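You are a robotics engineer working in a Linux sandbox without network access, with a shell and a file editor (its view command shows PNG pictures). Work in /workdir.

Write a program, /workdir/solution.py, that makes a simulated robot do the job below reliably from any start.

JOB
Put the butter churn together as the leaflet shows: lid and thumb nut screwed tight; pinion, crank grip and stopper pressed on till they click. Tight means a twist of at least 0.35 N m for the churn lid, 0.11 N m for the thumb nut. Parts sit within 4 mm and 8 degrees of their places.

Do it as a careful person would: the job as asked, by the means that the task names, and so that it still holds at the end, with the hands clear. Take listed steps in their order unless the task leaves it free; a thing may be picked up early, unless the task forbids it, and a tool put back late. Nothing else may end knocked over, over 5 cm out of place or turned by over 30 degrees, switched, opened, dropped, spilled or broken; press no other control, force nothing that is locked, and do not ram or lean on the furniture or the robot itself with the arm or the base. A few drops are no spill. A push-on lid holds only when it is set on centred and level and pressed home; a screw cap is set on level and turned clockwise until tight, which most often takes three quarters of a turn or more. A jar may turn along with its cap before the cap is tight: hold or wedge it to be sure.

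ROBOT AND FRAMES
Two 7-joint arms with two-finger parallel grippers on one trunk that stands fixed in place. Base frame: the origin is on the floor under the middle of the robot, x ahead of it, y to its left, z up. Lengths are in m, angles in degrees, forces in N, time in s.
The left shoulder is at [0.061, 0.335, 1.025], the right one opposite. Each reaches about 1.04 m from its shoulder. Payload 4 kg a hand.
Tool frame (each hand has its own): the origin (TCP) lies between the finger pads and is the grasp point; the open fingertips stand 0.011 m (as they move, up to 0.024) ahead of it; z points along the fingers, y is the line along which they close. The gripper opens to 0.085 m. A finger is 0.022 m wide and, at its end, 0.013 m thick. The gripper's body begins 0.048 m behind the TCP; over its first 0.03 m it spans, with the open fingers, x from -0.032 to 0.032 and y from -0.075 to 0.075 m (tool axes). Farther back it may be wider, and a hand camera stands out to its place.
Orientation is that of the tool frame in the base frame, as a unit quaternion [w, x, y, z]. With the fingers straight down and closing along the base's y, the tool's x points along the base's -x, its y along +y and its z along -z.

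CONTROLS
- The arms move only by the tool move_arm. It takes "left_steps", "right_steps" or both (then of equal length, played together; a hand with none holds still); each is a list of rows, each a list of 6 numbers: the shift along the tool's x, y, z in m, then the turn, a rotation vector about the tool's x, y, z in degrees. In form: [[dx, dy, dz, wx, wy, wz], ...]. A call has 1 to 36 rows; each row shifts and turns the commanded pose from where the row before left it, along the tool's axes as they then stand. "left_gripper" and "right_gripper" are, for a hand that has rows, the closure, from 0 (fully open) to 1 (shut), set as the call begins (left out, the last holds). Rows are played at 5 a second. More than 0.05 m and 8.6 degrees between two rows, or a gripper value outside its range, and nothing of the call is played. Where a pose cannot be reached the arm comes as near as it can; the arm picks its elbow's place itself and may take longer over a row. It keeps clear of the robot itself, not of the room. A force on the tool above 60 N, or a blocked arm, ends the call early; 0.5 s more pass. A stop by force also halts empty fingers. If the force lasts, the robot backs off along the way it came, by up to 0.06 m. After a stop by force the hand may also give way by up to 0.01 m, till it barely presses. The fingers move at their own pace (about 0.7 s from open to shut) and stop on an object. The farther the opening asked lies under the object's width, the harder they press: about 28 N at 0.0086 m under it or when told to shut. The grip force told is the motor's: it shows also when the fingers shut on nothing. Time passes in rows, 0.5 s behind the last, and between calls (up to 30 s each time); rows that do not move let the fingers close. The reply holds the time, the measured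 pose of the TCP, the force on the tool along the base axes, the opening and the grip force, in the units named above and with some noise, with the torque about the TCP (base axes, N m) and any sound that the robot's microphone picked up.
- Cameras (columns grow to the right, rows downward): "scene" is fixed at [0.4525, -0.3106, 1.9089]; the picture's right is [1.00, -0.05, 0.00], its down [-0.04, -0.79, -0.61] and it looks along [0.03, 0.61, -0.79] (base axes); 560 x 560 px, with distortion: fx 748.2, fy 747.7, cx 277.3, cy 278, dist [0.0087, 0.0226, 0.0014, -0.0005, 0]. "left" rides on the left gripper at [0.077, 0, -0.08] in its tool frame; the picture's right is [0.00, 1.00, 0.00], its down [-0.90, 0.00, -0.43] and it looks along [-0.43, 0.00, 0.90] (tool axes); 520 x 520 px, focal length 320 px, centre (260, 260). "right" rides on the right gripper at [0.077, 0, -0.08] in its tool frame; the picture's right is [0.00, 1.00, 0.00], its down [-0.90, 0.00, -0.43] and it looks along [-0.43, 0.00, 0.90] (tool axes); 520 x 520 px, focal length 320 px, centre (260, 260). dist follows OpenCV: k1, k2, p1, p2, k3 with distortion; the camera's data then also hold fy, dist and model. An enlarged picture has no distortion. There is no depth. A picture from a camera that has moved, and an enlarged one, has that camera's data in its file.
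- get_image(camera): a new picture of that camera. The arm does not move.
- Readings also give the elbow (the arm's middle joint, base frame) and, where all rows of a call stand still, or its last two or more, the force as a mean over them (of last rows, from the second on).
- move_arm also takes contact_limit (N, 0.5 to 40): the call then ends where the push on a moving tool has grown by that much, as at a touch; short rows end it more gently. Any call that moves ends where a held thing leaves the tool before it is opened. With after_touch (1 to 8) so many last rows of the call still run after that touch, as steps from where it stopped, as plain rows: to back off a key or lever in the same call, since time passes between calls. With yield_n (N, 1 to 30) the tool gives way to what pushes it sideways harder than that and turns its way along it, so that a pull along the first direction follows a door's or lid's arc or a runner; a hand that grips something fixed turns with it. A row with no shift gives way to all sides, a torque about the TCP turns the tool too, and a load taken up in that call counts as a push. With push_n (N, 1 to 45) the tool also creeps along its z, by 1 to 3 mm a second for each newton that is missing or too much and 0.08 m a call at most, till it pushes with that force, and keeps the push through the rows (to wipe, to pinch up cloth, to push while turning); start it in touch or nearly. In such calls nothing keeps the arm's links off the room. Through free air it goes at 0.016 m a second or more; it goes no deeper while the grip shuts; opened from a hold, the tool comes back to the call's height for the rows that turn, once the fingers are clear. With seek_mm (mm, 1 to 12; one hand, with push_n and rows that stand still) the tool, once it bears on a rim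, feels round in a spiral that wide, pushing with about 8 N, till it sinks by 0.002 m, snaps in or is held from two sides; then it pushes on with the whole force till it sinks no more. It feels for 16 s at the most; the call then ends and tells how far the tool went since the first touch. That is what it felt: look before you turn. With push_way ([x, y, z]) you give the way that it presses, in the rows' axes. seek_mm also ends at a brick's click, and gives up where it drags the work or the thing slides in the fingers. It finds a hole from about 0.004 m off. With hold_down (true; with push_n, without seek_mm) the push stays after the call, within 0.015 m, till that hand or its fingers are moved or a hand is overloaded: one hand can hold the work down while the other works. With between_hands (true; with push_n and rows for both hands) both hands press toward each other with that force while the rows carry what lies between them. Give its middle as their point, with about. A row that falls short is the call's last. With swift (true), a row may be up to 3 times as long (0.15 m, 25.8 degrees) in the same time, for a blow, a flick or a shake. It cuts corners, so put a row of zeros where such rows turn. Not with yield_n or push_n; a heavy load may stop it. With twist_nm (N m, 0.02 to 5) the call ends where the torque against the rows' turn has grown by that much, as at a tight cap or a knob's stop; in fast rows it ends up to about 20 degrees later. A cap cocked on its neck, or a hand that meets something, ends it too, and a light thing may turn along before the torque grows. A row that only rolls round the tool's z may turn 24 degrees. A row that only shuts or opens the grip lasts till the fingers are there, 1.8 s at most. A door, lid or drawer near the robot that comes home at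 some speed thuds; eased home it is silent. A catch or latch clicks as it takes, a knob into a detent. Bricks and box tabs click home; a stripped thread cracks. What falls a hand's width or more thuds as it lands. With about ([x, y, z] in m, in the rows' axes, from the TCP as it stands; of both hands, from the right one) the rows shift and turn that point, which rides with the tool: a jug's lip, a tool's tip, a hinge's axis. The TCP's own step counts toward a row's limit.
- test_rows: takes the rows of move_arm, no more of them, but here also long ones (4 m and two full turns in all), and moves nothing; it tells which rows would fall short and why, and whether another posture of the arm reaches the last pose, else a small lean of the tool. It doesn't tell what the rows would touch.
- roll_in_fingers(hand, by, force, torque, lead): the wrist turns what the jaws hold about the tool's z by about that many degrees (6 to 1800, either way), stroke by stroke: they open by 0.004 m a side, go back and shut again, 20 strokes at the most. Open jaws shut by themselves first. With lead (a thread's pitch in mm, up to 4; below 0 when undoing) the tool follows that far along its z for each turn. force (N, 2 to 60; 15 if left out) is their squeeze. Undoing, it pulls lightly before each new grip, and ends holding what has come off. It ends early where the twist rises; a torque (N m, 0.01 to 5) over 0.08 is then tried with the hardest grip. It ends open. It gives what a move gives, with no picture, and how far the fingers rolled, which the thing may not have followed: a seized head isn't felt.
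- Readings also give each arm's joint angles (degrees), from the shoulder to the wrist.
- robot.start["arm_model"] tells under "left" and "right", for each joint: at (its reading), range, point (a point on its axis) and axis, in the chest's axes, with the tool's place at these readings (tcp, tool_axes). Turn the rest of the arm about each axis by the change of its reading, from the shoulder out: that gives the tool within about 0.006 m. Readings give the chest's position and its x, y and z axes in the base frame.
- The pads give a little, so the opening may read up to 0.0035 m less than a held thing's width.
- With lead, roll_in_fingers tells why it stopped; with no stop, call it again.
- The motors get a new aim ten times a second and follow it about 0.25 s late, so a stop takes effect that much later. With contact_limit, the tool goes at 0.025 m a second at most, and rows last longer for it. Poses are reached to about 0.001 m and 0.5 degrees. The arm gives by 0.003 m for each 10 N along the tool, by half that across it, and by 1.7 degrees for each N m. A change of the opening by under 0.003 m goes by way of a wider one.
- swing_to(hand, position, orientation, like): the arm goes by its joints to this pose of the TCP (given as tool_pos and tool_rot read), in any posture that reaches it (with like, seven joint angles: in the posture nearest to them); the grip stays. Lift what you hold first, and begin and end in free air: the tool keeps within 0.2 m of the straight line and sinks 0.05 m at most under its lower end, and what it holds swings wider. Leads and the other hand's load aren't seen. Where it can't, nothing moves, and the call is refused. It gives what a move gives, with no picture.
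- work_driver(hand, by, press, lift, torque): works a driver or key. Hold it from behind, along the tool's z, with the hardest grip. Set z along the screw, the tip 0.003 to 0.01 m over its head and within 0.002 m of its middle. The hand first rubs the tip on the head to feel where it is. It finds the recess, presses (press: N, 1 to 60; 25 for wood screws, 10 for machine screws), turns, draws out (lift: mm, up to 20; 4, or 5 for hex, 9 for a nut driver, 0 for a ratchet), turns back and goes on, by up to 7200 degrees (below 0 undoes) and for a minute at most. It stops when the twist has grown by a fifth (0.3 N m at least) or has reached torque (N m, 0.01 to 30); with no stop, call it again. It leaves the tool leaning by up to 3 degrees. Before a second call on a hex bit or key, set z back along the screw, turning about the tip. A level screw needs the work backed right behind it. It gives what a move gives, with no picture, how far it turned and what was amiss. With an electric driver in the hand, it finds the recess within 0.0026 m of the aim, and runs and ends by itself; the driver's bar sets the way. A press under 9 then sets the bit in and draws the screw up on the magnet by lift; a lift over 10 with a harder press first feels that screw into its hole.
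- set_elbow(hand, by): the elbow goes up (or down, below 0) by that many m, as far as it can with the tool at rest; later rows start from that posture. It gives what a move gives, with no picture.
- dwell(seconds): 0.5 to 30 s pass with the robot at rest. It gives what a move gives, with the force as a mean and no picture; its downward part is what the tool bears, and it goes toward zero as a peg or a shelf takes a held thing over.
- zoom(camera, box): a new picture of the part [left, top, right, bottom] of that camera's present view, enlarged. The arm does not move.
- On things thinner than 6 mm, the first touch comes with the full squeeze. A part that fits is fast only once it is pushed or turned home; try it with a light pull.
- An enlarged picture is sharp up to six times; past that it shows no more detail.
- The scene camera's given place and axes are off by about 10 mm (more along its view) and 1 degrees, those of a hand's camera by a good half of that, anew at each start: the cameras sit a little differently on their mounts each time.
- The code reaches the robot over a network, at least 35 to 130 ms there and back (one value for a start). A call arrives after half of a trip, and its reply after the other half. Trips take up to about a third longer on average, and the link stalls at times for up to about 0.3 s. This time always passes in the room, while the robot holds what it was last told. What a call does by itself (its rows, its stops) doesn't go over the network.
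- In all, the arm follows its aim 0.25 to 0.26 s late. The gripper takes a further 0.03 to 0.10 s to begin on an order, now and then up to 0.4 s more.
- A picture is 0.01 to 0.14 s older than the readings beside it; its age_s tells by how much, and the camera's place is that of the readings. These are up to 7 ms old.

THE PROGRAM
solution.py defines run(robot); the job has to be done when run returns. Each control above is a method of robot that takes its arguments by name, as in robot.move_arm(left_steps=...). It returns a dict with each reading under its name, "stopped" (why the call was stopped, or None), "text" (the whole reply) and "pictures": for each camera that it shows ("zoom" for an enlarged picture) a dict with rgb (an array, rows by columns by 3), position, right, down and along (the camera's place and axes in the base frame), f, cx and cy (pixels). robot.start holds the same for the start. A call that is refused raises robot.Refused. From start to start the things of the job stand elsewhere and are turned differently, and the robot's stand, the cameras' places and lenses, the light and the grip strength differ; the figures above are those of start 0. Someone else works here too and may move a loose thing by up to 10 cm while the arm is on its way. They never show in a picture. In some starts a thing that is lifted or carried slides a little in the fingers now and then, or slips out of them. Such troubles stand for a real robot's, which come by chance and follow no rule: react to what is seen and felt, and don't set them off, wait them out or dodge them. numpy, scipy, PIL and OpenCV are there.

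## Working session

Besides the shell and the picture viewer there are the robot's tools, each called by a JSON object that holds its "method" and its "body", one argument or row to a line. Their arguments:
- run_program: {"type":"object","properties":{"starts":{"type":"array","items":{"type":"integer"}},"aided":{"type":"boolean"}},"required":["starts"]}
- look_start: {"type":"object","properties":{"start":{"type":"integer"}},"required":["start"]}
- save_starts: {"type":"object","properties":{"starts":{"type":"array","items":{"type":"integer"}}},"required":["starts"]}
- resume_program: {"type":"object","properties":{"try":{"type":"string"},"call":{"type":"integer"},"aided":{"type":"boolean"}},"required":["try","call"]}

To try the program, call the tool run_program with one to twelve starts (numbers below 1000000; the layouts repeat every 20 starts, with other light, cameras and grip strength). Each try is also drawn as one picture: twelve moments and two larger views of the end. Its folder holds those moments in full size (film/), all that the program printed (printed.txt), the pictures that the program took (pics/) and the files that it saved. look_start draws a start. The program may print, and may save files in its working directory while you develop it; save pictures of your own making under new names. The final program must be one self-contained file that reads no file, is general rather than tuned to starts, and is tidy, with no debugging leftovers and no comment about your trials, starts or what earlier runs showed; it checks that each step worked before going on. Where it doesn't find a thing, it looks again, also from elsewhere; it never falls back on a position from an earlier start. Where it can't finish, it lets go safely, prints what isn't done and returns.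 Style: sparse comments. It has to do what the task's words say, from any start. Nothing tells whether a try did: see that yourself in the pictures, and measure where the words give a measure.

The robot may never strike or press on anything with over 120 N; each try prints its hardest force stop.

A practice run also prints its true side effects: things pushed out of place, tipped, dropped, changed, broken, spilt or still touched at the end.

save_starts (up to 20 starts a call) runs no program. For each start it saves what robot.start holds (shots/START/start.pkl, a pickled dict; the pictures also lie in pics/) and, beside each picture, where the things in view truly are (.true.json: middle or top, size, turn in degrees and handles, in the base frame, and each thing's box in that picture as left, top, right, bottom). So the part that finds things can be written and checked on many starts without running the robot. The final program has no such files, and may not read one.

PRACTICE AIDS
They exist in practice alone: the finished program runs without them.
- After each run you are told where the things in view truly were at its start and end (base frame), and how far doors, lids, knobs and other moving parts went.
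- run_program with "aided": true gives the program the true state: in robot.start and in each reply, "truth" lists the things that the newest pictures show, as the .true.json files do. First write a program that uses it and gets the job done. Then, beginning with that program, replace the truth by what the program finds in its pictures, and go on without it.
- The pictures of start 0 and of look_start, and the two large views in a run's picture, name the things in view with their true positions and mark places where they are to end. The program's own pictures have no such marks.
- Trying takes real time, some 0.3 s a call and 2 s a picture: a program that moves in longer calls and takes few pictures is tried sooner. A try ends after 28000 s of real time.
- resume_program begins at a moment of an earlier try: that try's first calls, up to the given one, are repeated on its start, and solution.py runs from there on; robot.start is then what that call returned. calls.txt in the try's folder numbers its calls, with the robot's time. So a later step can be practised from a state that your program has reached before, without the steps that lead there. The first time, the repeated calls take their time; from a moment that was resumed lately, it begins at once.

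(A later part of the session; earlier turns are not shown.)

```bash
cd /workdir && cat dev/mk.py && cat dev/g_job.py
```

```text
#!/usr/bin/env python3
# mk.py main.py [state.json]  -> solution.py ; mk.py final
import sys,os
os.chdir('/workdir/dev')
src=''.join(open(f).read() for f in ['a_geom.py','b_shapes.py','b2_parts.py','c_vision.py','c2_search.py','d_hand.py','f_bench.py','g_job.py'] if os.path.exists(f))
if sys.argv[1]!='final':
    src+=open('z_dev.py').read()
    if len(sys.argv)>2: src+='STATE=json.loads(%r)\n'%open(os.path.join('/workdir',sys.argv[2])).read(); import json; print('call',json.load(open(os.path.join('/workdir',sys.argv[2])))['n'])
    src+=open(sys.argv[1]).read()
open('/workdir/solution.py','w').write(src.rstrip()+'\n'); compile(src,'s','exec')
# ----------------------------------------------------------------- the job

class Job(Bench):
    surveyed = False

    def seat(self, name):
        host, place, _ = SEATS[name]
        return self.at[host] @ Pose(np.multiply(place, MM))

    def yaws_for(self, name):
        """The lid and the crank are to end pointing away from the handle, the gear's teeth between the pinion's."""
        if name == "gear":
            phase = wrap(self.at["lid"].yaw - self.at["pinion"].yaw, 36) / 36
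            return (np.arange(26) + phase - 0.5) * 360 / 26
        return {"lid": [-6], "crank": [0]}.get(name, range(0, 360, 10))

    def places(self, name):
        return [(yaw, self.seat(name) @ Pose(R=spin(yaw))) for yaw in self.yaws_for(name)]

    def reaches(self, places, in_hand):
        return any(workable(place @ in_hand.inv()) for _, place in places)

    def upright_grasps(self, name):
        """For a far seat the hand has to lean."""
        places = self.places(name)
        for cost, tool, opening in super().upright_grasps(name):
            yield cost + 15 * (not self.reaches(places, tool.inv() @ self.at[name])), tool, opening

    @property
    def clicked(self):
        return self.hand.heard.rfind("snap") > self.hand.heard.rfind("pop")

    def on_seat(self, name):
        off = self.seat(name).inv() @ self.at[name]
        low, high = -0.009 if name in SCREWED else -0.004, 0.006 if name in PRESSED else 0.003
        turned = name == "crank" and abs(off.yaw) > 20
        return np.hypot(*off.p[:2]) < 0.006 and low < off.p[2] < high and off.tilt < 9 and not turned

    # ---- looking at the churn

    def sight_churn(self, name, swing):
        fit = locate(self.picture_of(name), SHAPES[name], [self.at[name]], 0.012, ON_TABLE, swing)
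        if fit.score < GOOD:
            self.forget(name)
            self.search(name)
            raise Trouble("the churn is not where it was")
        self.put(name, fit.pose)

    def shaft_tip(self):
        """The dasher leans a little in its bearing; under the lid only the end of its shaft shows."""
        shape = SHAFT_END if "lid" in self.churn else SHAPES["dasher"]
        guess = Pose(self.seat("dasher").p, spin(self.at["dasher"].yaw))
        view = self.hand.look(guess(shape.middle), 2 * shape.reach + 0.04)
        view.screen(view.screens + self.things(view, ["dasher"]))
        if shape is SHAFT_END:
            fit = locate(view, shape, [Pose(guess.p, spin(bearing(guess.p - view.pose.p)))], 0.007, ON_TABLE[:5] + (0,))
        else:
            fit = best(refine([view], shape, pose, (0.3, 0.3, 0.3, 0.7, 0.7, 8), hinge=(0, 0, 0.012))
                       for pose in leanings(guess, 0.8, 1.6))
        return fit.pose(UP * shape.height)

    def look_over(self, name):
        """Go above a seat and sight the churn, which work on it may have dragged."""
        self.travel(above(self.seat(name).p, self.table + 0.3), WIDEST)
        if "lid" in self.churn:
            self.sight_churn("lid", 20)

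    def sight_on_seat(self, name, swing):
        """The best fit of a part on its seat, fast or still loose; the crank droops on its post."""
        seat = self.seat(name)
        if name in self.at:
            seat = seat @ Pose(R=spin(self.at[name].yaw - seat.yaw))
        heights = (-NUT_TRAVEL, -NUT_TRAVEL / 2) if name == "nut" else (0.003,) if name in PRESSED else ()
        view, guesses = self.picture_of(name, seat), [seat.raised(h) for h in (0, *heights)]
        if name == "crank":
            droop = turn((0, 1, 0), 1.5 if "nut" in self.churn else 5)
            guesses, swing = [seat @ Pose(R=spin(a) @ droop) for a in np.arange(-swing, swing + 1, 2)], 0
        return locate(view, SHAPES[name], guesses, 0.006, (1, 1, 0.7, 0.5, 0.5, 5), swing)

    def see_seated(self, name, swing):
        fit = self.sight_on_seat(name, swing)
        self.at[name] = fit.pose
        if name not in PRESSED and not (fit.score > GOOD and self.on_seat(name)):
            self.forget(name)
            raise Trouble("it did not stay on its seat")

    def find(self, name):
        """A part that fell near the churn may have landed on its seat."""
        seat, fit = self.seat(name), Fit(None, 0.0)
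        if np.linalg.norm((self.last_seen.get(name, SHOULDER) - seat.p)[:2]) < 0.05:
            self.look_over(name)
            fit = self.sight_on_seat(name, 180)
        if fit.score > 0.75 or self.search(name):
            if fit.score < GOOD:
                self.last_seen[name] = seat.p
                raise Trouble("it is nowhere to be seen")
            self.at[name] = fit.pose

    # ---- fitting

    def hover(self, place, host):
        """Bring the held part near `place`, with the camera on the churn, and sight that."""
        top = max(self.at[name](SHAPES[name].skin)[:, 2].max() for name in self.churn)
        tool = self.tool_for(place.at_height(top + 0.025))
        camera, target = tool @ CAMERA, self.middle(host)
        ray = camera.R @ [0, -0.47 if self.held == "lid" else -0.33, 1]
        self.travel(within_reach(tool.shifted(target - camera.p - ray * (target - camera.p)[2] / ray[2])))
        self.sight_churn(host, 0 if self.held == "lid" else 10)

    def insist_on_grip(self):
        self.check_grip()
        if not self.well_held():
            raise Trouble("it has slid in the fingers")

    def set_on(self, name):
        """Slide the held part onto its seat."""
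        *_, yaw, place = self.choose((0, self.tool_for(place), self.hand.opening + 0.012, yaw, place)
                                     for yaw, place in self.places(name))
        self.hover(place, "lid" if "lid" in self.churn else "jar")
        if name == "grip":
            self.at["crank"] = self.sight_on_seat("crank", 10).pose
        seat = self.seat(name) @ Pose(R=spin(yaw))
        over = seat.shifted(seat.axis * SEATS[name][2] * MM)
        if name == "lid":
            over.p[:2] = self.shaft_tip()[:2]
        self.insist_on_grip()
        self.travel(self.tool_for(over.raised(0.115 if name == "dasher" else 0.035)))
        self.insist_on_grip()
        if name == "bush":
            over.p[:2] = self.shaft_tip()[:2]
        if self.lower(over.raised(0.02 if name == "lid" else 0.006)) or not self.slide_on(seat, over):
            self.hand.go(self.tool_for(self.load.at_height(over.p[2] + 0.025)), speed=0.008)
            raise Trouble("it does not go on")
        self.seated = True

    def slide_on(self, seat, over):
        """Lower the held part from `over`; whether it came to bear on its seat."""
        hand, sought = self.hand, self.held == "bush"
        for _ in range(6):
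            entering = self.load.p[2] > over.p[2] - 0.005 > seat.p[2]
            self.lower(*[over.raised(-0.007)] * int(entering), seat.raised(-0.002))
            before = self.load.p[2]
            if not self.clicked:
                hand.press(7)
            height = self.load.p[2]
            if self.clicked or height < seat.p[2] + (0.004 if self.held == "lid" else 0.002):
                return height > seat.p[2] - 0.004
            if height > before - 0.001:
                if height < over.p[2] - 0.004 or sought:
                    return self.held in PRESSED and height < over.p[2] - 0.004
                hand.press(8, seek_mm=3)
                sought = True
        return False

    def press_home(self):
        for force in (7, 12, 18):
            if not self.clicked:
                self.hand.press(force)
        self.release()

    def regrip_lid(self):
        hand = self.hand
        grasp = hand.pose.turned(spin(180), self.load.p)
        self.release(0.016)
        hand.go(hand.pose.raised(0.085))
        hand.go(*glide(hand.aim, grasp.raised(0.085)))
        hand.lift_elbow()
        hand.go(grasp.raised(0.05), speed=0.015)
        hand.go(grasp, speed=0.005, contact_limit=6)
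        self.close_on("lid", PARTS["lid"].width)
        self.seated = True

    def strain(self, force, angle, pivot):
        """Turn a little further and tell the twist; pressing down keeps the jar from turning along."""
        self.hand.press(force, self.hand.clockwise(angle, pivot, 1.5) + [STILL] * 3)
        return self.hand.read("wrist_torque")[2]

    def screw_lid(self):
        hand, seat, snug, strained = self.hand, self.seat("lid"), False, 0
        for _ in range(40):
            room = wrist_turn(hand.aim) + 275
            if room < 5:
                self.regrip_lid()
            elif not snug:
                snug = hand.press(14, hand.clockwise(room, seat.p, 8), twist_nm=0.17)
            else:
                strained += 1
                if self.strain(25 if strained < 9 else 35, 4.5, seat.p) > LID_TWIST:
                    break
        else:
            raise GiveUp("the lid does not get tight")
        if seat.p[2] - self.load.p[2] < 0.004:
            raise GiveUp("the lid binds on its thread")
        self.release(0.016)
        self.at["lid"] = Pose(self.at["jar"].p + UP * LID_TIGHT, spin(self.at["lid"].yaw))
        self.churn.append("lid")
        self.travel(Pose(self.at["lid"].p + UP * 0.15, pointing(self.at["jar"].yaw)))
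        hand.lift_elbow()
        self.at["lid"] = locate(self.picture_of("lid"), SHAPES["lid"], [self.at["lid"]], 0.012, ON_TABLE, 40).pose

    def tighten_nut(self):
        """Whether it gets tight; one reading of the twist is too noisy to go by."""
        hand, twists = self.hand, []
        back = max(-150 - wrist_turn(hand.aim), 0)
        hand.go(*glide(hand.aim, hand.aim.turned(spin(back), hand.aim.p)))
        hand.set_fingers(0)
        while len(twists) < 30 and sum(twists[-3:]) / 3 < NUT_TWIST:
            twists.append(self.strain(10, 1.5, hand.aim.p))
        return sum(twists[-3:]) / 3 >= NUT_TWIST

    def screw_nut(self):
        hand, seat = self.hand, self.seat("nut")
        tight = any(hand.roll(1800, 0.07, NUT_PITCH) for _ in range(4)) and self.tighten_nut()
        self.release()
        self.put("lid", self.at["lid"].shifted((self.at["nut"].p - seat.p) * [1, 1, 0]))
        self.look_over("nut")
        self.see_seated("nut", 180)
        if not tight:
            raise Trouble("it does not get tight")
        if seat.p[2] - self.at["nut"].p[2] < NUT_TRAVEL / 2:
            raise GiveUp("the nut binds on its thread")
        self.churn.append("nut")
        self.square_crank()

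    def square_crank(self):
        """The nut drags the crank round; fingers that close about its pin bring it back."""
        for _ in range(4):
            self.at["crank"], seat = self.sight_on_seat("crank", 50).pose, self.seat("crank")
            off = wrap(self.at["crank"].yaw - seat.yaw)
            if abs(off) < 3:
                break
            goal = seat @ Pose(R=spin(off - np.clip(off, -22, 22)))
            tips = goal(np.add(SEATS["grip"][1], (0, 0, 5)) * MM)
            axes = [(abs(lean), pointing(goal.yaw + yaw, lean)) for yaw in (0, 180) for lean in range(-32, 33, 8)]
            tool, wide = self.choose((cost, Pose(tips - R[:, 2] * tip_reach(0.01), R), 0.07) for cost, R in axes)
            self.travel(backed(tool, 0.05), wide)
            if not self.hand.go(tool, speed=0.005, contact_limit=6):
                for opening in (0.04, 0.02, 0.01, 0.06):
                    self.hand.set_fingers(opening)
            self.look_over("crank")

    def fasten(self, name):
        """Make the part on its seat fast, let go of it and see that it stays there."""
        if not self.held and name in PRESSED + SCREWED:
            self.take_hold(name)
            self.seated = True
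        if name in SCREWED:
            return self.screw_lid() if name == "lid" else self.screw_nut()
        if self.held:
            self.press_home() if name in PRESSED else self.release(0.022 if name == "dasher" else 0.012)
            self.hand.go(backed(self.hand.pose, 0.06), speed=0.02)
            self.see_seated(name, 20)
        if name in PRESSED and not self.clicked:
            raise Trouble("it does not click")
        self.churn.append(name)

    def advance(self, name):
        """Do what comes next for this part."""
        if name not in self.at:
            self.find(name)
        elif self.seated or not self.held and self.on_seat(name):
            self.fasten(name)
        elif not self.held:
            self.pick(name)
        elif self.well_held() and self.reaches(self.places(name), self.in_hand):
            self.set_on(name)
        else:
            self.put_down()

    def look_round(self):
        self.survey()
        self.travel(above(self.at["jar"].p, self.table + 0.28))
        self.sight_churn("jar", 180)
        self.surveyed = True

    def persist(self, step, done):
        troubles = []
        for _ in range(40):
            if done() or len(troubles) > 9:
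                break
            try:
                step()
            except (Trouble, self.robot.Refused) as trouble:
                troubles.append(str(trouble))
                self.awkward.append(self.chosen)
                if isinstance(trouble, Lost):
                    self.lose()
        if not done():
            raise GiveUp(troubles[-1] if troubles else "it cannot be grasped squarely")

    def assemble(self):
        Hand(self.robot, "right").go(PARKED)
        self.persist(self.look_round, lambda: self.surveyed)
        for name in ORDER:
            self.hand.heard = ""
            self.persist(lambda: self.advance(name), lambda: name in self.churn)

    def withdraw(self):
        """Put down what is held and take the hand clear."""
        for _ in range(4):
            try:
                if self.held:
                    self.put_down()
                return self.travel(CLEAR)
            except Lost:
                self.lose()
            except (Trouble, GiveUp, self.robot.Refused) as trouble:
                print("Withdrawing:", trouble)


def run(robot):
    job = Job(robot)
    try:
        job.assemble()
    except (Trouble, GiveUp, robot.Refused) as reason:
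        print(f"Stopped: {reason}. Not fitted:", ", ".join(name for name in ORDER if name not in job.churn))
    else:
        print("The churn is put together.")
    job.withdraw()
```

```bash
cd /workdir && cat dev/d_hand.py
```

```text
# -------------------------------------------------------------------- hand

FINGERS_DOWN = np.diag([-1.0, 1.0, -1.0])
CAMERA = Pose((0.077, 0, -0.08), turn((0, 1, 0), -25.4) @ spin(90))
PICTURE = 520
FOCAL = 320.0
WIDEST = 0.085
SHOULDER = np.array([0.061, 0.335, 1.025])
UPPER_ARM, FOREARM, TOOL_LENGTH, REACH = 0.421, 0.314, 0.31, 0.727
STILL = [0.0] * 6


def pointing(yaw, lean=0.0):
    """Fingers down; `lean` tips them away from the camera's side."""
    return spin(yaw) @ FINGERS_DOWN @ turn((0, 1, 0), -lean)


def tip_reach(opening):
    """How far the fingertips stand ahead of the TCP."""
    return np.sqrt(0.057 ** 2 - (opening / 2 - 0.006) ** 2) - 0.033


def finger_shape(opening):
    half, tip = opening / 2 / MM, tip_reach(opening) / MM
    return Shape([box(64, 150, -100, -48)] + [
        box(length, thick, z0, z1, at=(0, side * (half + gap + thick / 2), 0))
        for side in (-1, 1) for length, thick, gap, z0, z1 in ((23, 18, -0.5, tip - 39, tip + 0.5),
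                                                               (40, 45, 1, -50, tip - 36))])


def hand_boxes(opening, load=None):
    """Opposite corners of boxes about the pads, the rest of the hand and the points `load`; tool frame."""
    half, tip = opening / 2, tip_reach(opening)
    boxes = [(-0.011, half, 0.011, half + 0.014, tip), (-0.011, -half - 0.014, 0.011, -half, tip),
             (-0.02, half, 0.02, half + 0.03, tip - 0.03), (-0.02, -half - 0.03, 0.02, -half, tip - 0.03),
             (-0.032, -0.075, 0.032, 0.075, -0.04), (-0.075, -0.025, 0.11, 0.025, -0.068),
             (-0.05, -0.05, 0.09, 0.05, -0.11)]
    boxes = [[(x0, y0, -0.4), (x1, y1, z1)] for x0, y0, x1, y1, z1 in boxes]
    if load is not None:
        boxes.append([load.min(0), load.max(0)])
    return np.array(boxes)


def lowest(tool, boxes):
    low, high = boxes[:, 0], boxes[:, 1]
    return tool.p[2] + np.minimum(low * tool.R[2], high * tool.R[2]).sum(axis=1).min()


def clearance(tool, boxes, points):
    low, high = boxes[:, 0], boxes[:, 1]
    P = tool.inv()(points)[:, None]
    out = np.maximum(low - P, P - high)
    return float((np.linalg.norm(np.maximum(out, 0), axis=2) + np.minimum(out.max(axis=2), 0)).min(initial=1))


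def backed(tool, rise):
    """The tool drawn back along its axis until it is that much higher."""
    return tool.shifted(tool.axis * max(rise, 0) / tool.axis[2])


def wrist_of(tool):
    return tool.p - TOOL_LENGTH * tool.axis


def distance_out(point):
    return float(np.linalg.norm((point - SHOULDER)[:2]))


def stretch(tool):
    return float(np.linalg.norm(wrist_of(tool) - SHOULDER))


def elbow_of(tool, way=UP):
    """Where the elbow is when it stands out as far as it can toward `way`."""
    span, along = np.clip(stretch(tool), 0.15, UPPER_ARM + FOREARM - MM), unit(wrist_of(tool) - SHOULDER)
    run = (span ** 2 + UPPER_ARM ** 2 - FOREARM ** 2) / (2 * span)
    return SHOULDER + run * along + np.sqrt(UPPER_ARM ** 2 - run ** 2) * unit(way - along * (along @ way))


def reachable(tool, spare=0.0):
    return (distance_out(wrist_of(tool)) > 0.26 and stretch(tool) < REACH - spare
            and angle_between(wrist_of(tool) - elbow_of(tool), tool.axis) < 112)


def wrist_turn(tool):
    """The hand's yaw against the arm's own bearing; the wrist's range is about -340 to 0."""
    return wrap(bearing(-tool.R[:, 0]) - bearing(tool.p - SHOULDER) + 170) - 170


def workable(tool):
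    """Whether the hand can come down to this pose and go back up."""
    return -300 < wrist_turn(tool) < -12 and reachable(tool, 0.012) and reachable(backed(tool, 0.06), 0.012)


def plumb(tool):
    return tool.turned(turn(hinge_between(tool.axis, -UP), 180 - tool.tilt), tool.p)


def swing_between(a, b):
    return wrist_turn(b) + bearing(b.p - SHOULDER) - wrist_turn(a) - bearing(a.p - SHOULDER)


def glide(a, b):
    """Poses after `a` up to `b`, turning the way that the wrist can."""
    swing = swing_between(a, b)
    rest = Rotation.from_matrix((spin(swing) @ a.R).T @ b.R).as_rotvec(degrees=True)
    count = 1 + int(np.linalg.norm((b.p - a.p)[:2]) / 0.03 + (abs(swing) + np.linalg.norm(rest)) / 15)
    return [Pose(a.p + share * (b.p - a.p), spin(share * swing) @ a.R @ turn(rest, share))
            for share in np.linspace(0, 1, count + 1)[1:]]


def within_reach(tool):
    """The nearest pose that the arm can take: less lean toward the shoulder, else nearer or farther."""
    for _ in range(60):
        if reachable(tool):
            break
        out = unit((tool.p - SHOULDER) * [1, 1, 0])
        if distance_out(wrist_of(tool)) < 0.3:
            tool = tool.shifted(0.005 * out)
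        elif tool.axis @ out < -0.01:
            tool = tool.turned(turn(np.cross(out, UP), 1), tool.p)
        else:
            tool = tool.shifted(-0.005 * out)
    return tool


def way_out(tool, rise):
    """Poses that draw the tool back along its axis, as far as the arm lets it."""
    return [within_reach(backed(tool, r)) for r in np.linspace(0, rise, 2 + int(max(rise, 0) / 0.06))[1:]]


class Trouble(Exception):
    """A step did not go as planned; it can be begun afresh."""


class Lost(Trouble):
    """What the hand held has left it."""


class GiveUp(Exception):
    """The job cannot be finished."""


class Hand:
    """One arm. Rows count from the commanded pose, so `aim` keeps an estimate of it."""

    def __init__(self, robot, side):
        self.robot, self.side = robot, side
        self.reply = robot.start
        self.aim = self.pose
        self.mount = Pose()
        self.heard = ""

    def read(self, name):
        return self.reply[f"{self.side}_{name}"]

    @property
    def pose(self):
        w, x, y, z = self.read("tool_rot")
        return Pose(self.read("tool_pos"), Rotation.from_quat([x, y, z, w]).as_matrix())

    @property
    def opening(self):
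        return self.read("opening")

    def note(self, reply):
        self.reply = reply
        self.heard += " " + str(reply.get("heard", ""))
        return reply["stopped"]

    def send(self, rows, **options):
        stopped = self.note(self.robot.move_arm(**{f"{self.side}_steps": np.array(rows).tolist()}, **options))
        for row in rows:
            self.aim = self.aim @ small_move(np.concatenate([row[:3], np.radians(row[3:])]))
        return stopped or ("out of reach" if "out of reach" in self.reply["text"] else None)

    def play(self, rows, opening=None, **options):
        """Returns why the rows ended early, if that is a stop which `options` ask for."""
        grip = {} if opening is None else {f"{self.side}_gripper": float(np.clip(1 - opening / WIDEST, 0, 1))}
        stopped = None
        for i in range(0, len(rows), 36):
            stopped = stopped or self.send(rows[i:i + 36], **grip, **options)
        if np.any(rows) or options:
            before = self.aim.p
            while not (stopped or options) and min(np.linalg.norm(self.pose.p - self.aim.p) - 2 * MM,
                                                   np.linalg.norm(self.pose.p - before) - 0.5 * MM) > 0:
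                before = self.pose.p
                stopped = self.send([STILL] * 2)
            self.follow()
        if stopped:
            self.aim = self.pose
            if "left the tool" in stopped:
                raise Lost("it left the fingers")
            if stopped == "out of reach" or not {"contact_limit", "twist_nm", "seek_mm"} & set(options):
                raise Trouble(stopped)
        return stopped

    def follow(self):
        off = self.aim.inv() @ self.pose
        error = np.concatenate([off.p, Rotation.from_matrix(off.R).as_rotvec()])
        large = np.abs(error) > np.repeat([2 * MM, np.radians(1.2)], 3)
        self.aim = self.aim @ small_move(error * np.where(large, 1, 0.25))

    def rows(self, path, speed=0.03, rate=8.2):
        """Rows through the poses of `path`, each at most `speed` m and `rate` degrees."""
        rows, here = [], self.aim
        for goal in path:
            swing = Rotation.from_matrix(here.R.T @ goal.R).as_rotvec(degrees=True)
            shift = goal.p - here.p
            n = int(max(np.linalg.norm(shift) / speed, np.linalg.norm(swing) / rate)) + 1
            R = here.R
            for _ in range(n):
                rows.append(np.concatenate([R.T @ shift, swing]) / n)
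                R = R @ Rotation.from_rotvec(swing / n, degrees=True).as_matrix()
            here = goal
        return rows

    def go(self, *path, opening=None, speed=0.03, **options):
        rows = self.rows(path, speed)
        return self.play(rows[:-1] + [0.7 * rows[-1], 0.3 * rows[-1], STILL], opening, **options)

    def set_fingers(self, opening):
        self.play([STILL], opening)

    def press(self, force, rows=(STILL,) * 5, **options):
        return self.play(list(rows), push_n=float(force), push_way=(self.aim.R.T @ -UP).tolist(), **options)

    def clockwise(self, angle, pivot, rate):
        """Rows that turn the tool about the upright through `pivot`."""
        turns = np.linspace(0, angle, int(np.ceil(angle / rate)) + 1)[1:]
        return self.rows([self.aim.turned(spin(-a), pivot) for a in turns])

    def roll(self, angle, torque, pitch):
        """Run a nut down between the fingers; whether it came to a stop."""
        stopped = self.note(self.robot.roll_in_fingers(hand=self.side, by=angle, force=20, torque=torque, lead=pitch))
        self.aim = self.pose
        return bool(stopped)

    def lift_elbow(self, sag=0.0):
        if self.pose.tilt > 170 and elbow_of(self.pose)[2] - self.read("elbow")[2] > sag:
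            self.note(self.robot.set_elbow(hand=self.side, by=0.15))
            self.aim = self.pose

    def shows(self, point):
        x, y, z = (self.pose @ CAMERA).inv()(point)
        u, v = FOCAL * x / z, FOCAL * y / z
        return z > 0 and abs(u) < 215 and -215 < v < (170 if abs(u) < 1000 * self.opening - 20 else 25)

    def look(self, point=None, size=None):
        """A picture of `size` m about `point`, or of the camera's whole view."""
        box = (0, 0, PICTURE, PICTURE)
        if point is not None:
            x, y, z = (self.pose @ CAMERA @ self.mount).inv()(point)
            z = max(z, 0.01)
            half = int(np.clip(FOCAL * size / z / 2, 43, PICTURE / 2))
            u, v = np.clip(PICTURE / 2 + FOCAL * np.array([x, y]) / z, half, PICTURE - half).astype(int)
            box = (u - half, v - half, u + half, v + half)
        reply = self.robot.zoom(camera=self.side, box=[int(b) for b in box])
        view = View(reply["pictures"]["zoom"], self.mount)
        view.tool = view.told @ CAMERA.inv()
        view.screen([(finger_shape(self.opening), view.tool)])
        return view
```

```bash
cd /workdir && cat dev/f_bench.py
```

```text
# --------------------------------------------------------------- the bench

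GOOD, SURE, POOR = 0.42, 0.52, 0.35
SPARE = 0.022
LOOKOUTS = [Pose(p, pointing(yaw)) for p, yaw in (((0.40, 0.58, 1.08), 0), ((0.60, 0.36, 1.07), -20),
                                                  ((0.62, 0.40, 1.06), -135), ((0.44, 0.60, 1.08), -135))]
PARKED, CLEAR = Pose((0.28, -0.1, 1.15), pointing(0)), Pose((0.33, 0.42, 1.1), pointing(0))
CALIBRATION = [Pose(p, pointing(yaw, lean)) for p, yaw, lean in (
    ((0.42, 0.50, 1.00), -20, 15), ((0.42, 0.50, 0.98), -90, -22), ((0.42, 0.47, 1.00), -170, 0),
    ((0.52, 0.40, 0.98), -100, 0), ((0.38, 0.58, 1.06), -10, 0))]


def outline_of(points):
    return cv2.convexHull(np.float32(points)[:, :2].copy())


def depth_in(outline, point):
    return cv2.pointPolygonTest(outline, (float(point[0]), float(point[1])), True)


def above(point, height, yaw=-20):
    """Fingers down, with the camera a little on the robot's side of `point`."""
    R = pointing(bearing(point - SHOULDER) + yaw)
    return within_reach(Pose((*point[:2], height), R).shifted(-0.02 * R[:, 0]))


class Bench:
    """Knows where things are, and moves the hand and what it holds among them."""

    def __init__(self, robot):
        self.robot = robot
        self.hand = Hand(robot, "left")
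        self.table = 0.74
        self.at, self.last_seen, self.views = {}, {}, {}
        self.churn, self.fallen = ["jar"], set()
        self.first_places, self.mistaken, self.awkward, self.chosen = [], [], [], Pose()
        self.held, self.in_hand, self.grip_score, self.seated = None, None, 0.0, False

    def middle(self, name):
        return self.at[name](SHAPES[name].middle)

    def put(self, name, pose):
        """Note where a thing is; the churn moves as one, and the block with the dasher that stands in it."""
        if name in ("jar", "lid") and name in self.churn and name in self.at:
            move = pose @ self.at[name].inv()
            self.at.update({other: move @ self.at[other] for other in self.churn})
        if name == "dasher" and pose.tilt < 6:
            self.at["block"] = Pose(pose.p).at_height(self.table)
        self.at[name] = pose

    def forget(self, name):
        self.last_seen[name] = self.middle(name)
        if name not in self.churn:
            del self.at[name]
            self.fallen.add(name)

    # ---- moving about

    def obstacles(self, *but):
        return np.vstack([np.zeros((1, 3))] + [pose(SHAPES[name].skin) for name, pose in self.at.items()
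                                               if name not in but and name != self.held])

    def route(self, goal, opening):
        """Rise only as far as the things on the way ask: a load plumb, an empty hand along its axis."""
        here, points = self.hand.aim, self.obstacles()
        boxes = hand_boxes(max(opening or 0, self.hand.opening),
                           self.in_hand(SHAPES[self.held].skin) if self.held else None)
        floor = self.table + 0.012 + max([0.044] + [SHAPES[name].height for name in SHAPES if name not in self.at])
        points = points[points[:, 2] > floor - 0.02]

        def lifted(tool, z):
            return within_reach(tool.at_height(z) if self.held else backed(tool, z - tool.p[2]))

        def free_height(tool, keep):
            z = tool.p[2] + max(floor - lowest(tool, boxes), 0 if keep else -1)
            while z < self.table + 0.45 and clearance(lifted(tool, z), boxes, points) < 0.02:
                z += 0.015
            return z

        def column(tool, z):
            return [lifted(tool, h) for h in np.arange(tool.p[2] + 0.05, z - 0.01, 0.05)]

        stops = [here, goal]
        if min(here.tilt, goal.tilt) < 155 and abs(swing_between(here, goal)) > 40:
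            stops = [here, plumb(here), plumb(goal), goal]
        tools = [here] + [tool for a, b in zip(stops, stops[1:]) for tool in glide(a, b)]
        steps = np.arange(len(tools))
        heights = np.array([free_height(tool, not self.held or k in (0, steps[-1])) for k, tool in enumerate(tools)])
        heights = (heights - 0.045 * np.abs(steps[:, None] - steps)).max(axis=1)
        path = [lifted(tool, z) for tool, z in zip(tools, heights)]
        return column(here, heights[0]) + path[:1], path[1:] + column(goal, heights[-1])[::-1] + [goal]

    def travel(self, goal, opening=None):
        self.hand.lift_elbow(0.06)
        rise, onward = self.route(goal, opening)
        if rise[-1].p[2] < self.hand.aim.p[2] + 0.002:
            rise = []
        if opening and rise:
            self.hand.go(*rise)
        self.hand.go(*([] if opening else rise), *onward, opening=opening)
        self.hand.lift_elbow(0.06)

    def sticks_out(self, tool):
        """Whether a leaning hand would put wrist or elbow near the other hand, or outside the space known to be free."""
        area, elbow = outline_of(self.first_places + [SHOULDER, PARKED.p]), elbow_of(tool, -tool.axis)
        return (min(depth_in(area, elbow), depth_in(area, wrist_of(tool))) < min(depth_in(area, tool.p), 0) - 0.05
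                or np.linalg.norm((elbow - PARKED.p)[:2]) < 0.2)

    def merit(self, tool, opening, points):
        """How good a place this is for the hand: room about it, the camera on the robot's side, little lean."""
        turned, boxes = wrist_turn(tool), hand_boxes(opening)
        if not workable(tool) or tool.tilt < 170 and self.sticks_out(tool):
            return -np.inf
        near = points[np.linalg.norm(points - tool.p, axis=1) < 0.35]
        room = min(0.012, *(clearance(pose, boxes, near[near[:, 2] > lowest(pose, boxes)])
                            for pose in [tool] + way_out(tool, self.table + 0.24 - tool.p[2]))) / MM
        failures = sum(int(np.linalg.norm(tool.R - other.R) < 0.5) + int(abs(tool.R[:, 1] @ other.R[:, 1]) > 0.95)
                       for other in self.awkward if np.linalg.norm(tool.p - other.p) < 0.02)
        return (room + 4 * min(room - 3, 0) + 10 * min(room, 0) - max(0, -70 - turned) / 25 - abs(turned + 40) / 200
                - (180 - tool.tilt) / 20 - 7 * failures)

    def choose(self, options, *but):
        """The best of the (cost, tool, opening, ...) options for the hand, which may touch the things `but`."""
        top, chosen, points = -np.inf, None, self.obstacles(*but)
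        for cost, *option in sorted(options, key=lambda option: option[0]):
            if 12 - cost < top:
                break
            value = self.merit(*option[:2], points) - cost
            if value > top:
                top, chosen = value, option
        if chosen is None:
            raise GiveUp("the arm cannot get there")
        self.chosen = chosen[0]
        return chosen

    # ---- looking

    def things(self, view, but):
        return [(SHAPES[name], view.tool @ self.in_hand if name == self.held else pose)
                for name, pose in self.at.items() if name not in but]

    def picture_of(self, name, pose=None):
        pose = pose or self.at[name]
        view = self.hand.look(pose(SHAPES[name].middle), 2 * SHAPES[name].reach + 0.035)
        view.screen(view.screens + self.things(view, [name]))
        return view

    def sight(self, name):
        """Find a loose part afresh from close by."""
        view, shape, pose = self.picture_of(name), SHAPES[name], self.at[name]
        fit = locate(view, shape, [pose], 0.006, (2, 2, 2, 2, 2, 6), 10)
        if pose(shape.skin)[:, 2].min() < self.table + 0.012:
            afresh = identify(view, name, self.middle(name), self.table, name in self.fallen, ON_TABLE)
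            if pose.tilt < 30 or fit.score < max(afresh.score - 0.08, GOOD):
                fit = afresh
        if fit.score < GOOD:
            self.mistaken.append((name, self.middle(name)))
            self.forget(name)
            raise Trouble("it is not where it was")
        self.put(name, fit.pose)

    def scan(self, lookout, names):
        """Whatever may be one of `names` in the view from there, as (likeness, name, pose, view)."""
        self.travel(lookout, None if self.held else WIDEST)
        wide = self.hand.look()
        known = self.things(wide, names + self.churn * (names[0] in self.churn) + ["block"] * ("dasher" in names))
        for point, radius in blobs(wide, self.table, known):
            likely = [name for name in names if 0.4 < radius / (LOOKS[name][0] * MM) < 2]
            if not likely:
                continue
            view = self.hand.look(point, 0.1 + 3.5 * radius)
            view.screen(view.screens + known)
            for name in [name for name in likely if shows_hue(view, name)]:
                mounted = name == "lid" and name in self.churn
                fit = identify(view, name, view.on_plane(view.project(point), self.table + 0.1) if mounted else point,
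                               self.table + LID_TIGHT * mounted, name in self.fallen and not mounted,
                               ON_TABLE if self.first_places else ROUGHLY, 0.9 * radius)
                middle = fit.pose(SHAPES[name].middle)
                doubts = sum(other == name and np.linalg.norm(middle - p) < 0.01 for other, p in self.mistaken)
                yield likeness(view, name, fit) - 0.05 * doubts, name, fit.pose, view

    def search(self, *names):
        """Look for things from one place after another, until each is surely recognised."""
        lookouts, seen, found = LOOKOUTS, [], {}
        if names[0] in self.last_seen:
            point = self.last_seen[names[0]]
            lookouts = [above(point, self.table + 0.31)] + sorted(LOOKOUTS, key=lambda t: np.linalg.norm(t.p - point))
        for lookout in lookouts:
            unsure = [name for name in names if found.get(name, 0) < SURE]
            if not unsure:
                break
            seen += (entry for entry in self.scan(lookout, unsure) if entry[0] > POOR)
            found = {}
            for name in set(names) - set(self.churn):
                self.at.pop(name, None)
            for score, name, pose, view in sorted(seen, key=lambda entry: -entry[0]):
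                middle = pose(SHAPES[name].middle)
                if name not in found and all(np.linalg.norm(middle - self.middle(other)) > 0.015 for other in found):
                    found[name], self.views[name] = score, view
                    self.put(name, pose)
        return [name for name in names if name not in found]

    def survey(self):
        missing = self.search("jar", *ORDER)
        missing = missing and self.search(*missing)
        if "jar" in missing:
            raise GiveUp("the jar is nowhere to be seen")
        self.calibrate()
        self.first_places = [self.middle(name) for name in self.at]

    def calibrate(self):
        """Find out how the camera sits on the hand, from views of the small parts from several sides."""
        sights = []
        for tool in CALIBRATION:
            self.travel(tool)
            shown = [name for name in ("bush", "gear", "pinion", "nut", "stopper", "crank")
                     if name in self.at and self.hand.shows(self.at[name].p)]
            for name in shown[:3]:
                guess = resting(name, spin(self.at[name].yaw), self.middle(name), self.table)
                fit = locate(self.picture_of(name), SHAPES[name], [guess], 0.018, (3, 3, 3, 0, 0, 6), 8)
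                if fit.score > GOOD:
                    sights.append((name, fit))
        if len(sights) < 4:
            raise GiveUp("too little is in view to measure the camera")
        for _ in range(2):
            self.hand.mount, self.table, places = solve_mount(sights, self.hand.mount)
            sights = [(name, refine([fit.matches[0][0]], SHAPES[name], Pose((*places[name], self.table), fit.pose.R),
                                    (2, 2, 0.01, 0, 0, 0), widths=(0.8, 0.4, 0.3))) for name, fit in sights]
            sights = [(name, fit) for name, fit in sights if fit.matches]
        for name, view in self.views.items():
            view.pose = view.told @ self.hand.mount
            guess = resting(name, spin(self.at[name].yaw), self.middle(name), self.table)
            self.put(name, locate(view, SHAPES[name], [guess], 0.018, ON_TABLE).pose)

    def check_grip(self):
        """Measure how the held part sits in the fingers; it may have slid or swung between them."""
        name, shape = self.held, SHAPES[self.held]
        if self.hand.opening < 0.002:
            raise Lost("the fingers are empty")
        view = self.picture_of(name, self.load)
        axes, guess, spun = view.tool.R, view.tool @ self.in_hand, 4 if shape.period else 0
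        fit = refine([view], shape, guess, (1.5, 1, 1, 0.7, 2, spun), axes)
        for swing, enough in ((30, self.grip_score - 0.08), (96, GOOD)):
            if fit.score < enough:
                starts = [slide(view, shape, guess.turned(turn(axes[:, 1], a), view.tool.p).shifted(axes[:, 2] * d),
                                0.012, axes) for a in range(-swing, swing + 1, 6) for d in np.arange(-0.004, 0.02, 0.004)]
                starts.sort(key=lambda start: -start.score)
                fit = best([fit] + [refine([view], shape, start.pose, (4, 1, 4, 1, 5, spun), axes,
                                           (1.5, 1, 0.8, 0.4, 0.3)) for start in starts[:4]])
        self.grip_score = fit.score
        if fit.score > POOR:
            self.in_hand = view.tool.inv() @ fit.pose

    # ---- picking up and putting down

    @property
    def load(self):
        return self.hand.pose @ self.in_hand

    @property
    def skew(self):
        return angle_between(self.in_hand.axis, -UP)

    def tool_for(self, place):
        return place @ self.in_hand.inv()

    def well_held(self):
        part = PARTS[self.held]
        off = self.in_hand.inv()(UP * tip_reach(part.width)) - part.tips
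        centred = np.hypot(*off[:2]) < part.offset + 0.2 * MM * self.skew and -0.003 < off[2] < 0.007
        return self.skew < part.skew and (self.held == "dasher" or centred and self.grip_score > POOR)

    def upright_grasps(self, name):
        part, pose = PARTS[name], self.at[name]
        for yaw in (0, 180) if SHAPES[name].period == 360 else range(0, 360, 10):
            for lean in range(-32, 33, 8):
                R = pose.R @ pointing(yaw - pose.yaw * (SHAPES[name].period != 360), lean)
                tips = pose(part.tips + UP * 0.009 * abs(np.sin(np.radians(lean))))
                cost = abs(lean - 0.5) / 2 + 10 * (abs(lean) > part.skew)
                yield cost, Pose(tips - R[:, 2] * tip_reach(part.width), R), part.width + SPARE

    def pinches(self, name, point, width, toward):
        """Ways to close on a point of a fallen part, with the hand leaning `toward` that bearing or away from it."""
        boxes, skin = hand_boxes(width), self.at[name](SHAPES[name].skin)
        for yaw in (0, 180):
            for lean in range(-48, 72, 4):
                R = turn(spin(toward)[:, 1], lean) @ pointing(toward + yaw)
                tool = Pose(self.at[name](point) + R[:, 2] * (0.008 - tip_reach(width)), R)
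                tool = tool.raised(max(self.table + 0.0015 - lowest(tool, boxes[:2]), 0))
                if lowest(tool, boxes[2:]) > self.table + 0.003 and clearance(tool, boxes[4:], skin) > -MM:
                    yield lean, tool, width + SPARE

    def fallen_grasps(self, name):
        """The hand leans far toward the part's top, so as to lean the other way in standing it up.

        A part that lies against something may have to be taken by its ends and moved first."""
        part, shape, pose = PARTS[name], SHAPES[name], self.at[name]
        for top in range(0, 360, 15) if pose.tilt > 170 else [bearing(pose.axis)]:
            for lean, *grasp in self.pinches(name, part.waist, part.waist_width, top):
                yield (72 - lean) / 2, *grasp
        if pose.tilt < 120 and shape.reach < 0.03:
            for lean, *grasp in self.pinches(name, shape.middle, shape.height, bearing(pose.axis) + 90):
                yield 55 + abs(lean) / 4, *grasp

    def take_hold(self, name):
        hand = self.hand
        for _ in range(3):
            upright = self.at[name].tilt < 30
            grasps = self.upright_grasps if upright else self.fallen_grasps
            grasp, opening = self.choose(grasps(name), name)
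            self.travel(backed(grasp, 0.06 * -grasp.axis[2]), opening)
            self.sight(name)
            nearest = min((tool for _, tool, wide in grasps(name) if wide == opening),
                          key=lambda tool: np.linalg.norm(tool.R - grasp.R), default=Pose())
            if ((self.at[name].tilt < 30) == upright and np.linalg.norm(nearest.p - grasp.p) < 0.012
                    and np.linalg.norm(nearest.R - grasp.R) < 0.3):
                break
        else:
            raise Trouble("it does not stay in place")
        hand.go(backed(nearest, 0.04 * -grasp.axis[2]), contact_limit=6)
        if hand.go(nearest, speed=0.005, contact_limit=6):
            raise Trouble("the fingers met something")
        self.close_on(name, opening - SPARE)

    def close_on(self, name, width):
        self.hand.set_fingers(0)
        if abs(self.hand.opening - width) > 0.004:
            self.hand.set_fingers(max(width, self.hand.opening) + 0.02)
            raise Trouble("the fingers missed it")
        self.held, self.in_hand, self.grip_score = name, self.hand.pose.inv() @ self.at[name], SURE + 0.1

    def pick(self, name):
        self.take_hold(name)
        self.hand.go(self.hand.aim.raised(0.03), speed=0.015)
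        self.check_grip()

    def release(self, spare=0.012):
        if self.hand.read("ft_force")[2] > 3:
            self.hand.press(1)
        self.at[self.held] = self.load
        self.held, self.seated = None, False
        self.hand.set_fingers(self.hand.opening + spare)

    def lose(self):
        if self.held:
            self.at[self.held] = self.load
            self.forget(self.held)
            self.held, self.seated = None, False

    def lower(self, *places, force=6):
        """Carry the held part through `places` until it is stopped."""
        return self.hand.go(*(self.tool_for(place) for place in places), speed=0.005, contact_limit=force)

    def free_spots(self):
        """Clear spots between the places where things stood at first, the best first."""
        area, points, here = outline_of(self.first_places), self.obstacles(), self.load.p
        radius = np.hypot(*(SHAPES[self.held].skin - SHAPES[self.held].middle)[:, :2].T).max()
        radius = SHAPES[self.held].reach if self.held == "dasher" else radius
        tall = np.minimum(0.4 * (points[:, 2] - self.table), 0.05)

        def worth(spot):
            room = (np.linalg.norm(points[:, :2] - spot[:2], axis=1) - tall).min() - radius
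            return (3 * min(room, 0.015) + min(room, 0.06) + 0.6 * min(depth_in(area, spot), 0.05)
                    - 2 * max(abs(distance_out(spot) - 0.5) - 0.12, 0)
                    - 0.04 * np.linalg.norm((spot - here)[:2]))

        low, high = np.min(self.first_places, axis=0), np.max(self.first_places, axis=0)
        grid = [np.array([x, y, 0]) for x in np.arange(low[0], high[0], 0.02) for y in np.arange(low[1], high[1], 0.02)]
        spots = []
        for spot in sorted([s for s in grid + self.first_places if depth_in(area, s) > -MM], key=worth, reverse=True):
            if all(np.linalg.norm((spot - other)[:2]) > 0.06 for other in spots):
                spots.append(spot)
        return [(100 * (worth(spots[0]) - worth(spot)), spot) for spot in spots[:8]]

    def hindrance(self, spot, top, points):
        """How hard it would be to lean toward the held part's top, once it lies there."""
        part = PARTS[self.held]
        waist = np.append(spot[:2], self.table + 0.025) + spin(top)[:, 0] * (part.waist - SHAPES[self.held].middle)[2]
        regrasps = [(lean, Pose(waist, turn(spin(top)[:, 1], lean) @ pointing(top))) for lean in (50, 38, 24)]
        return min(70, *(58 - lean - self.merit(tool, part.waist_width + SPARE, points) for lean, tool in regrasps))

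    def places_on_table(self):
        """Upright if the hand can lean that far, else lying so that it can lean far in the next grasp."""
        name, part, shape = self.held, PARTS[self.held], SHAPES[self.held]
        boxes, opening, points = hand_boxes(self.hand.opening), self.hand.opening + 0.02, self.obstacles()
        hinge = hinge_between(-self.in_hand.R[2], UP)
        tilts = [(tilt, tilt / 2) for tilt in range(0, part.rights + 1, 4)]
        if self.skew > 40:
            tilts += [(part.lying + more, 40 + more / 2) for more in (0, 6, 12, 18)] + [(180, 110)]
        if name == "dasher" and self.skew < part.skew:
            places = [self.at["block"] @ Pose(UP * BLOCK_FOOT, spin(yaw)) for yaw in range(0, 360, 15)]
            yield from ((0, self.tool_for(place), opening, place) for place in places)
        for spot_cost, spot in self.free_spots():
            for top in range(0, 360, 15):
                hindrance = self.hindrance(spot, top, points) if self.skew > 40 else 0
                for tilt, cost in tilts:
                    R = spin(top + 90 - bearing(hinge)) @ turn(hinge, tilt)
                    place = Pose((*(spot - R @ shape.middle)[:2], self.table - (shape.skin @ R[2]).min()), R)
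                    drop = max(self.table + 0.002 - lowest(self.tool_for(place), boxes), 0)
                    if drop < 0.016:
                        cost += spot_cost + 1.5 * drop / MM + hindrance * (part.rights < tilt < 180)
                        yield cost, self.tool_for(place.raised(drop)), opening, place.raised(drop)

    def put_down(self):
        name = self.held
        tool, _, place = self.choose(self.places_on_table())
        self.travel(tool.raised(0.04))
        self.lower(place.raised(-0.002), force=3)
        self.release(0.02)
        if place.tilt > 2 or self.grip_score < GOOD:
            self.fallen.add(name)
        upright = place.tilt < max(PARTS[name].rights, 0) + 1
        if not upright:
            self.awkward.append(tool)
        R = turn(hinge_between(place.axis, UP), place.tilt) @ place.R if upright else place.R
        self.at[name] = resting(name, R, place(SHAPES[name].middle), self.table)
```

```bash
cd /workdir && cat dev/z_dev.py; cat dev/cl.sh dev/bl.sh dev/sum.py; python3 dev/mk.py e0.py; rm -rf runs/03*/pics
```

```text
# dev hooks
import sys, pickle, json, time, traceback, functools
np.set_printoptions(precision=4, suppress=True, linewidth=200)
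NAMES={'stopper':'stopper','drive gear':'gear','pinion gear':'pinion','shaft bush':'bush','churn jar':'jar','churn crank':'crank','thumb nut':'nut','crank grip':'grip','churn lid':'lid','churn dasher':'dasher','dasher block':'block'}
LOG=open('log.txt','w'); DEPTH=[0]; SPY=[None]; SNAP=[]
def log(*a): print(' '*DEPTH[0]+' '.join(str(x) for x in a),file=LOG,flush=True)
def ps(p): return f'({p.p[0]*1e3:.1f},{p.p[1]*1e3:.1f},{p.p[2]*1e3:.1f} yaw {p.yaw:.1f} tilt {p.tilt:.1f})'
def fmt(v):
    if isinstance(v,Pose): return ps(v)
    if isinstance(v,Fit): return f'Fit{ps(v.pose)} s={v.score:.2f}'
    if isinstance(v,(float,np.floating)): return f'{v:.4f}'
    if isinstance(v,(tuple,list)): return '['+','.join(fmt(x) for x in v[:6])+']'
    if isinstance(v,(str,int,bool,np.bool_,type(None))) or isinstance(v,np.ndarray) and v.size<8: return str(v)
    return type(v).__name__
def truepose(t):
    n=NAMES[t['name']]; R=spin(t['yaw']); p=np.array([*t['centre'][:2],t['foot_top_z'][0]])
    if n=='crank': p-=R[:,0]*.030
    if n=='jar': p+=R[:,0]*.0265
    return Pose(p,R)
class Spy:
    def __init__(s,r,n=0):
        s.r=r; s.start=r.start; s.last=r.start; s.Refused=r.Refused; s.n=n; s.truth={}; s.upd(r.start); SPY[0]=s
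    def upd(s,r):
        for t in r.get('truth') or []: s.truth[t['name']]=t
    def __getattr__(s,k):
        def f(**a):
            s.n+=1
            r=s.last=getattr(s.r,k)(**a); s.upd(r)
            args={x:(len(y) if 'steps' in x else round(y,3) if isinstance(y,float) else y) for x,y in a.items() if x!='push_way'}
            if 'left_tool_pos' in r:
                w,x,y,z=r['left_tool_rot']; p=Pose(r['left_tool_pos'],Rotation.from_quat([x,y,z,w]).as_matrix()@FINGERS_DOWN)
                extra=[l for l in r['text'].split('\n') if not l.startswith(('t:','left_','right_','chest','left joints allow','right joints allow','stops so far','hardest'))]
                log(f"#{s.n} t{r['t']} {k}",str(args).replace("'",'').replace('left_',''),ps(p),'F',r['left_ft_force'],'Tz',r['left_wrist_torque'][2],'w',r['left_opening'],'q7',r['left_joint angles'][6],*(['Q5',r['left_joint angles'][4]] if abs(r['left_joint angles'][4])>90 else []),'el',np.round(r['left_elbow'],2).tolist(),*[e[:400] for e in extra])
            return r
        return f
def trace(cls,*names):
    for n in names:
        def mk(f,n):
            @functools.wraps(f)
            def g(self,*a,**k):
                log('>',n,*[fmt(x) for x in a if not isinstance(x,View)]); DEPTH[0]+=1
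                try: r=f(self,*a,**k)
                except Exception as e: DEPTH[0]-=1; log('!',n,repr(e)); raise
                DEPTH[0]-=1
                if r is not None: log('<',n,fmt(r),('in_hand '+ps(Pose(R=FINGERS_DOWN)@self.in_hand) if n=='check_grip' else ''))
                return r
            return g
        if hasattr(cls,n): setattr(cls,n,mk(getattr(cls,n),n))
_look=Hand.look
def look(self,*a,**k):
    v=_look(self,*a,**k); v.n=SPY[0].n; v.opening=self.opening; return v
Hand.look=look
_refine=refine
def refine(views,shape,pose,*a,**k):
    f=_refine(views,shape,pose,*a,**k)
    name=[n for n in SHAPES if SHAPES[n] is shape]
    for v in views:
        SNAP.append(dict(n=getattr(v,'n',0),name=name[0] if name else '?',guess=(pose.p,pose.R),pose=(f.pose.p,f.pose.R),cam=(v.pose.p,v.pose.R),score=f.score,opening=getattr(v,'opening',0),U=[m[0].project(f.pose(m[1])).astype('f2') for m in f.matches if m[0] is v]))
    return f
def finish(): pickle.dump(SNAP,open('snap.pkl','wb'))
def tr(*names):
    for t in SPY[0].truth.values():
        if NAMES.get(t['name']) in names: log('TRUTH',t['name'],t['centre'],t['yaw'],'tilt',t.get('tilt'),t['foot_top_z'])
_locate=locate
def locate(view,shape,*a,**k):
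    f=_locate(view,shape,*a,**k)
    if sys._getframe(1).f_code.co_name not in ('<genexpr>','calibrate'): log('locate',([n for n in SHAPES if SHAPES[n] is shape]+['tip'])[0],fmt(f))
    return f
_scan=Bench.scan
def scan(self,*a):
    r=[e for e in _scan(self,*a) if e[0]>0.25]; log('scan',*[f'{n}:{s:.2f}@{p(SHAPES[n].middle)[0]*1e3:.0f},{p(SHAPES[n].middle)[1]*1e3:.0f},t{p.tilt:.0f}#{v.n}' for s,n,p,v in r if s>0.25]); return r
Bench.scan=scan
def after(name,g):
    f=getattr(Job,name)
    def h(self,*a,**k):
        try: return f(self,*a,**k)
        finally: g(self,*a)
    setattr(Job,name,h)
def report(job,*names):
    for n in names:
        if n in job.at: log('AT',n,ps(job.at[n]),'mid',job.middle(n))
        tr(n)
def cal(job):
    json.dump(dict(mount=[job.hand.mount.p.tolist(),job.hand.mount.R.tolist()]),open('state_cal.json','w')); log('table',job.table)
    T={NAMES[k]:truepose(t) for k,t in SPY[0].truth.items() if k in NAMES}
    log('SURVEY',*[f'{n}:{np.linalg.norm(p.p-T[n].p)*1e3:.1f}'+(f'/{wrap(p.yaw-T[n].yaw):.0f}' if SHAPES[n].period==360 else '') for n,p in job.at.items() if n in T])
after('sight',report); after('search',lambda j,*n: len(n)==1 and report(j,*n)); after('calibrate',cal); after('fasten',lambda j,n: tr(n,'jar',*['crank']*(n in('nut','grip'))))
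after('check_grip',lambda j: j.held and log('grip',j.held,f's={j.grip_score:.2f} skew {j.skew:.1f}',ps(Pose(R=FINGERS_DOWN)@j.in_hand),j.well_held()))
trace(Job,'pick','set_on','fasten','put_down','find','search','slide_on','shaft_tip','withdraw','square_crank')
_advance=Job.advance
def advance(self,name):
    try: _advance(self,name)
    except Exception as e: EVENTS.append(f'{name}@{SPY[0].n}:{type(e).__name__[0]} {str(e)[:28]}'); raise
Job.advance=advance; EVENTS=[]
_run=run
def run(robot):
    robot=Spy(robot)
    try: _run(robot)
    except Exception: traceback.print_exc(); log(traceback.format_exc())
    finally: finish(); print(*EVENTS,sep='; '); log('EVENTS',*EVENTS); import resource; log('RES',resource.getrusage(0).ru_maxrss//1000,'MB',round(time.process_time()),'s')
#!/bin/bash
# cl.sh RUN firstcall lastcall [width]
awk -v a=$2 -v b=$3 '{ if (match($0,/#[0-9]+ t/)) n=substr($0,RSTART+1,RLENGTH-3)+0; if (n>=a && n<=b) print }' /workdir/runs/$1/log.txt | sed 's/ el \[[^]]*\]//; s/move_arm //; s/ q7 [-0-9.]*//; s/the force on the tool changed by as much as was asked.*/TOUCH/; s/(left hand)//; s/steps: //; s/contact_limit/cl/; s/{hand: left, by: 1800, force: 20, torque: 0.07, lead: 1.25}//' | cut -c1-${4:-170}
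#!/bin/bash
# bl.sh RUN a b : only picks, grips and put-downs
/workdir/dev/cl.sh $1 $2 $3 220 | grep "AT \|TRUTH\|grip \w* s=\|^ *!\|gripper: 1.0\|cl: 3\|stopped in row [0-9]* *: [^T]\|reach" | sed 's/ mid .*//; s/ Tz [-0-9.]*//; s/ F \[[^]]*\]//; s/ t[0-9.]* {/ {/' | cut -c1-${4:-130}
#!/usr/bin/env python3
import sys,glob,re
for d in sorted(glob.glob('/workdir/runs/'+sys.argv[1]+'*')):
    L=open(d+'/log.txt').read(); print(d.split('/')[-1],*re.findall(r'RES .*',L),'pops',L.count('heard: pop'),'seeks',L.count('seek_mm'),'thuds',L.count('thud'),'putdown',L.count('> put_down'),'skews',[x for x in re.findall(r'grip (\w+) s=(\S+) skew (\S+)',L) if float(x[2])>3 or float(x[1])<.5][:8])
```

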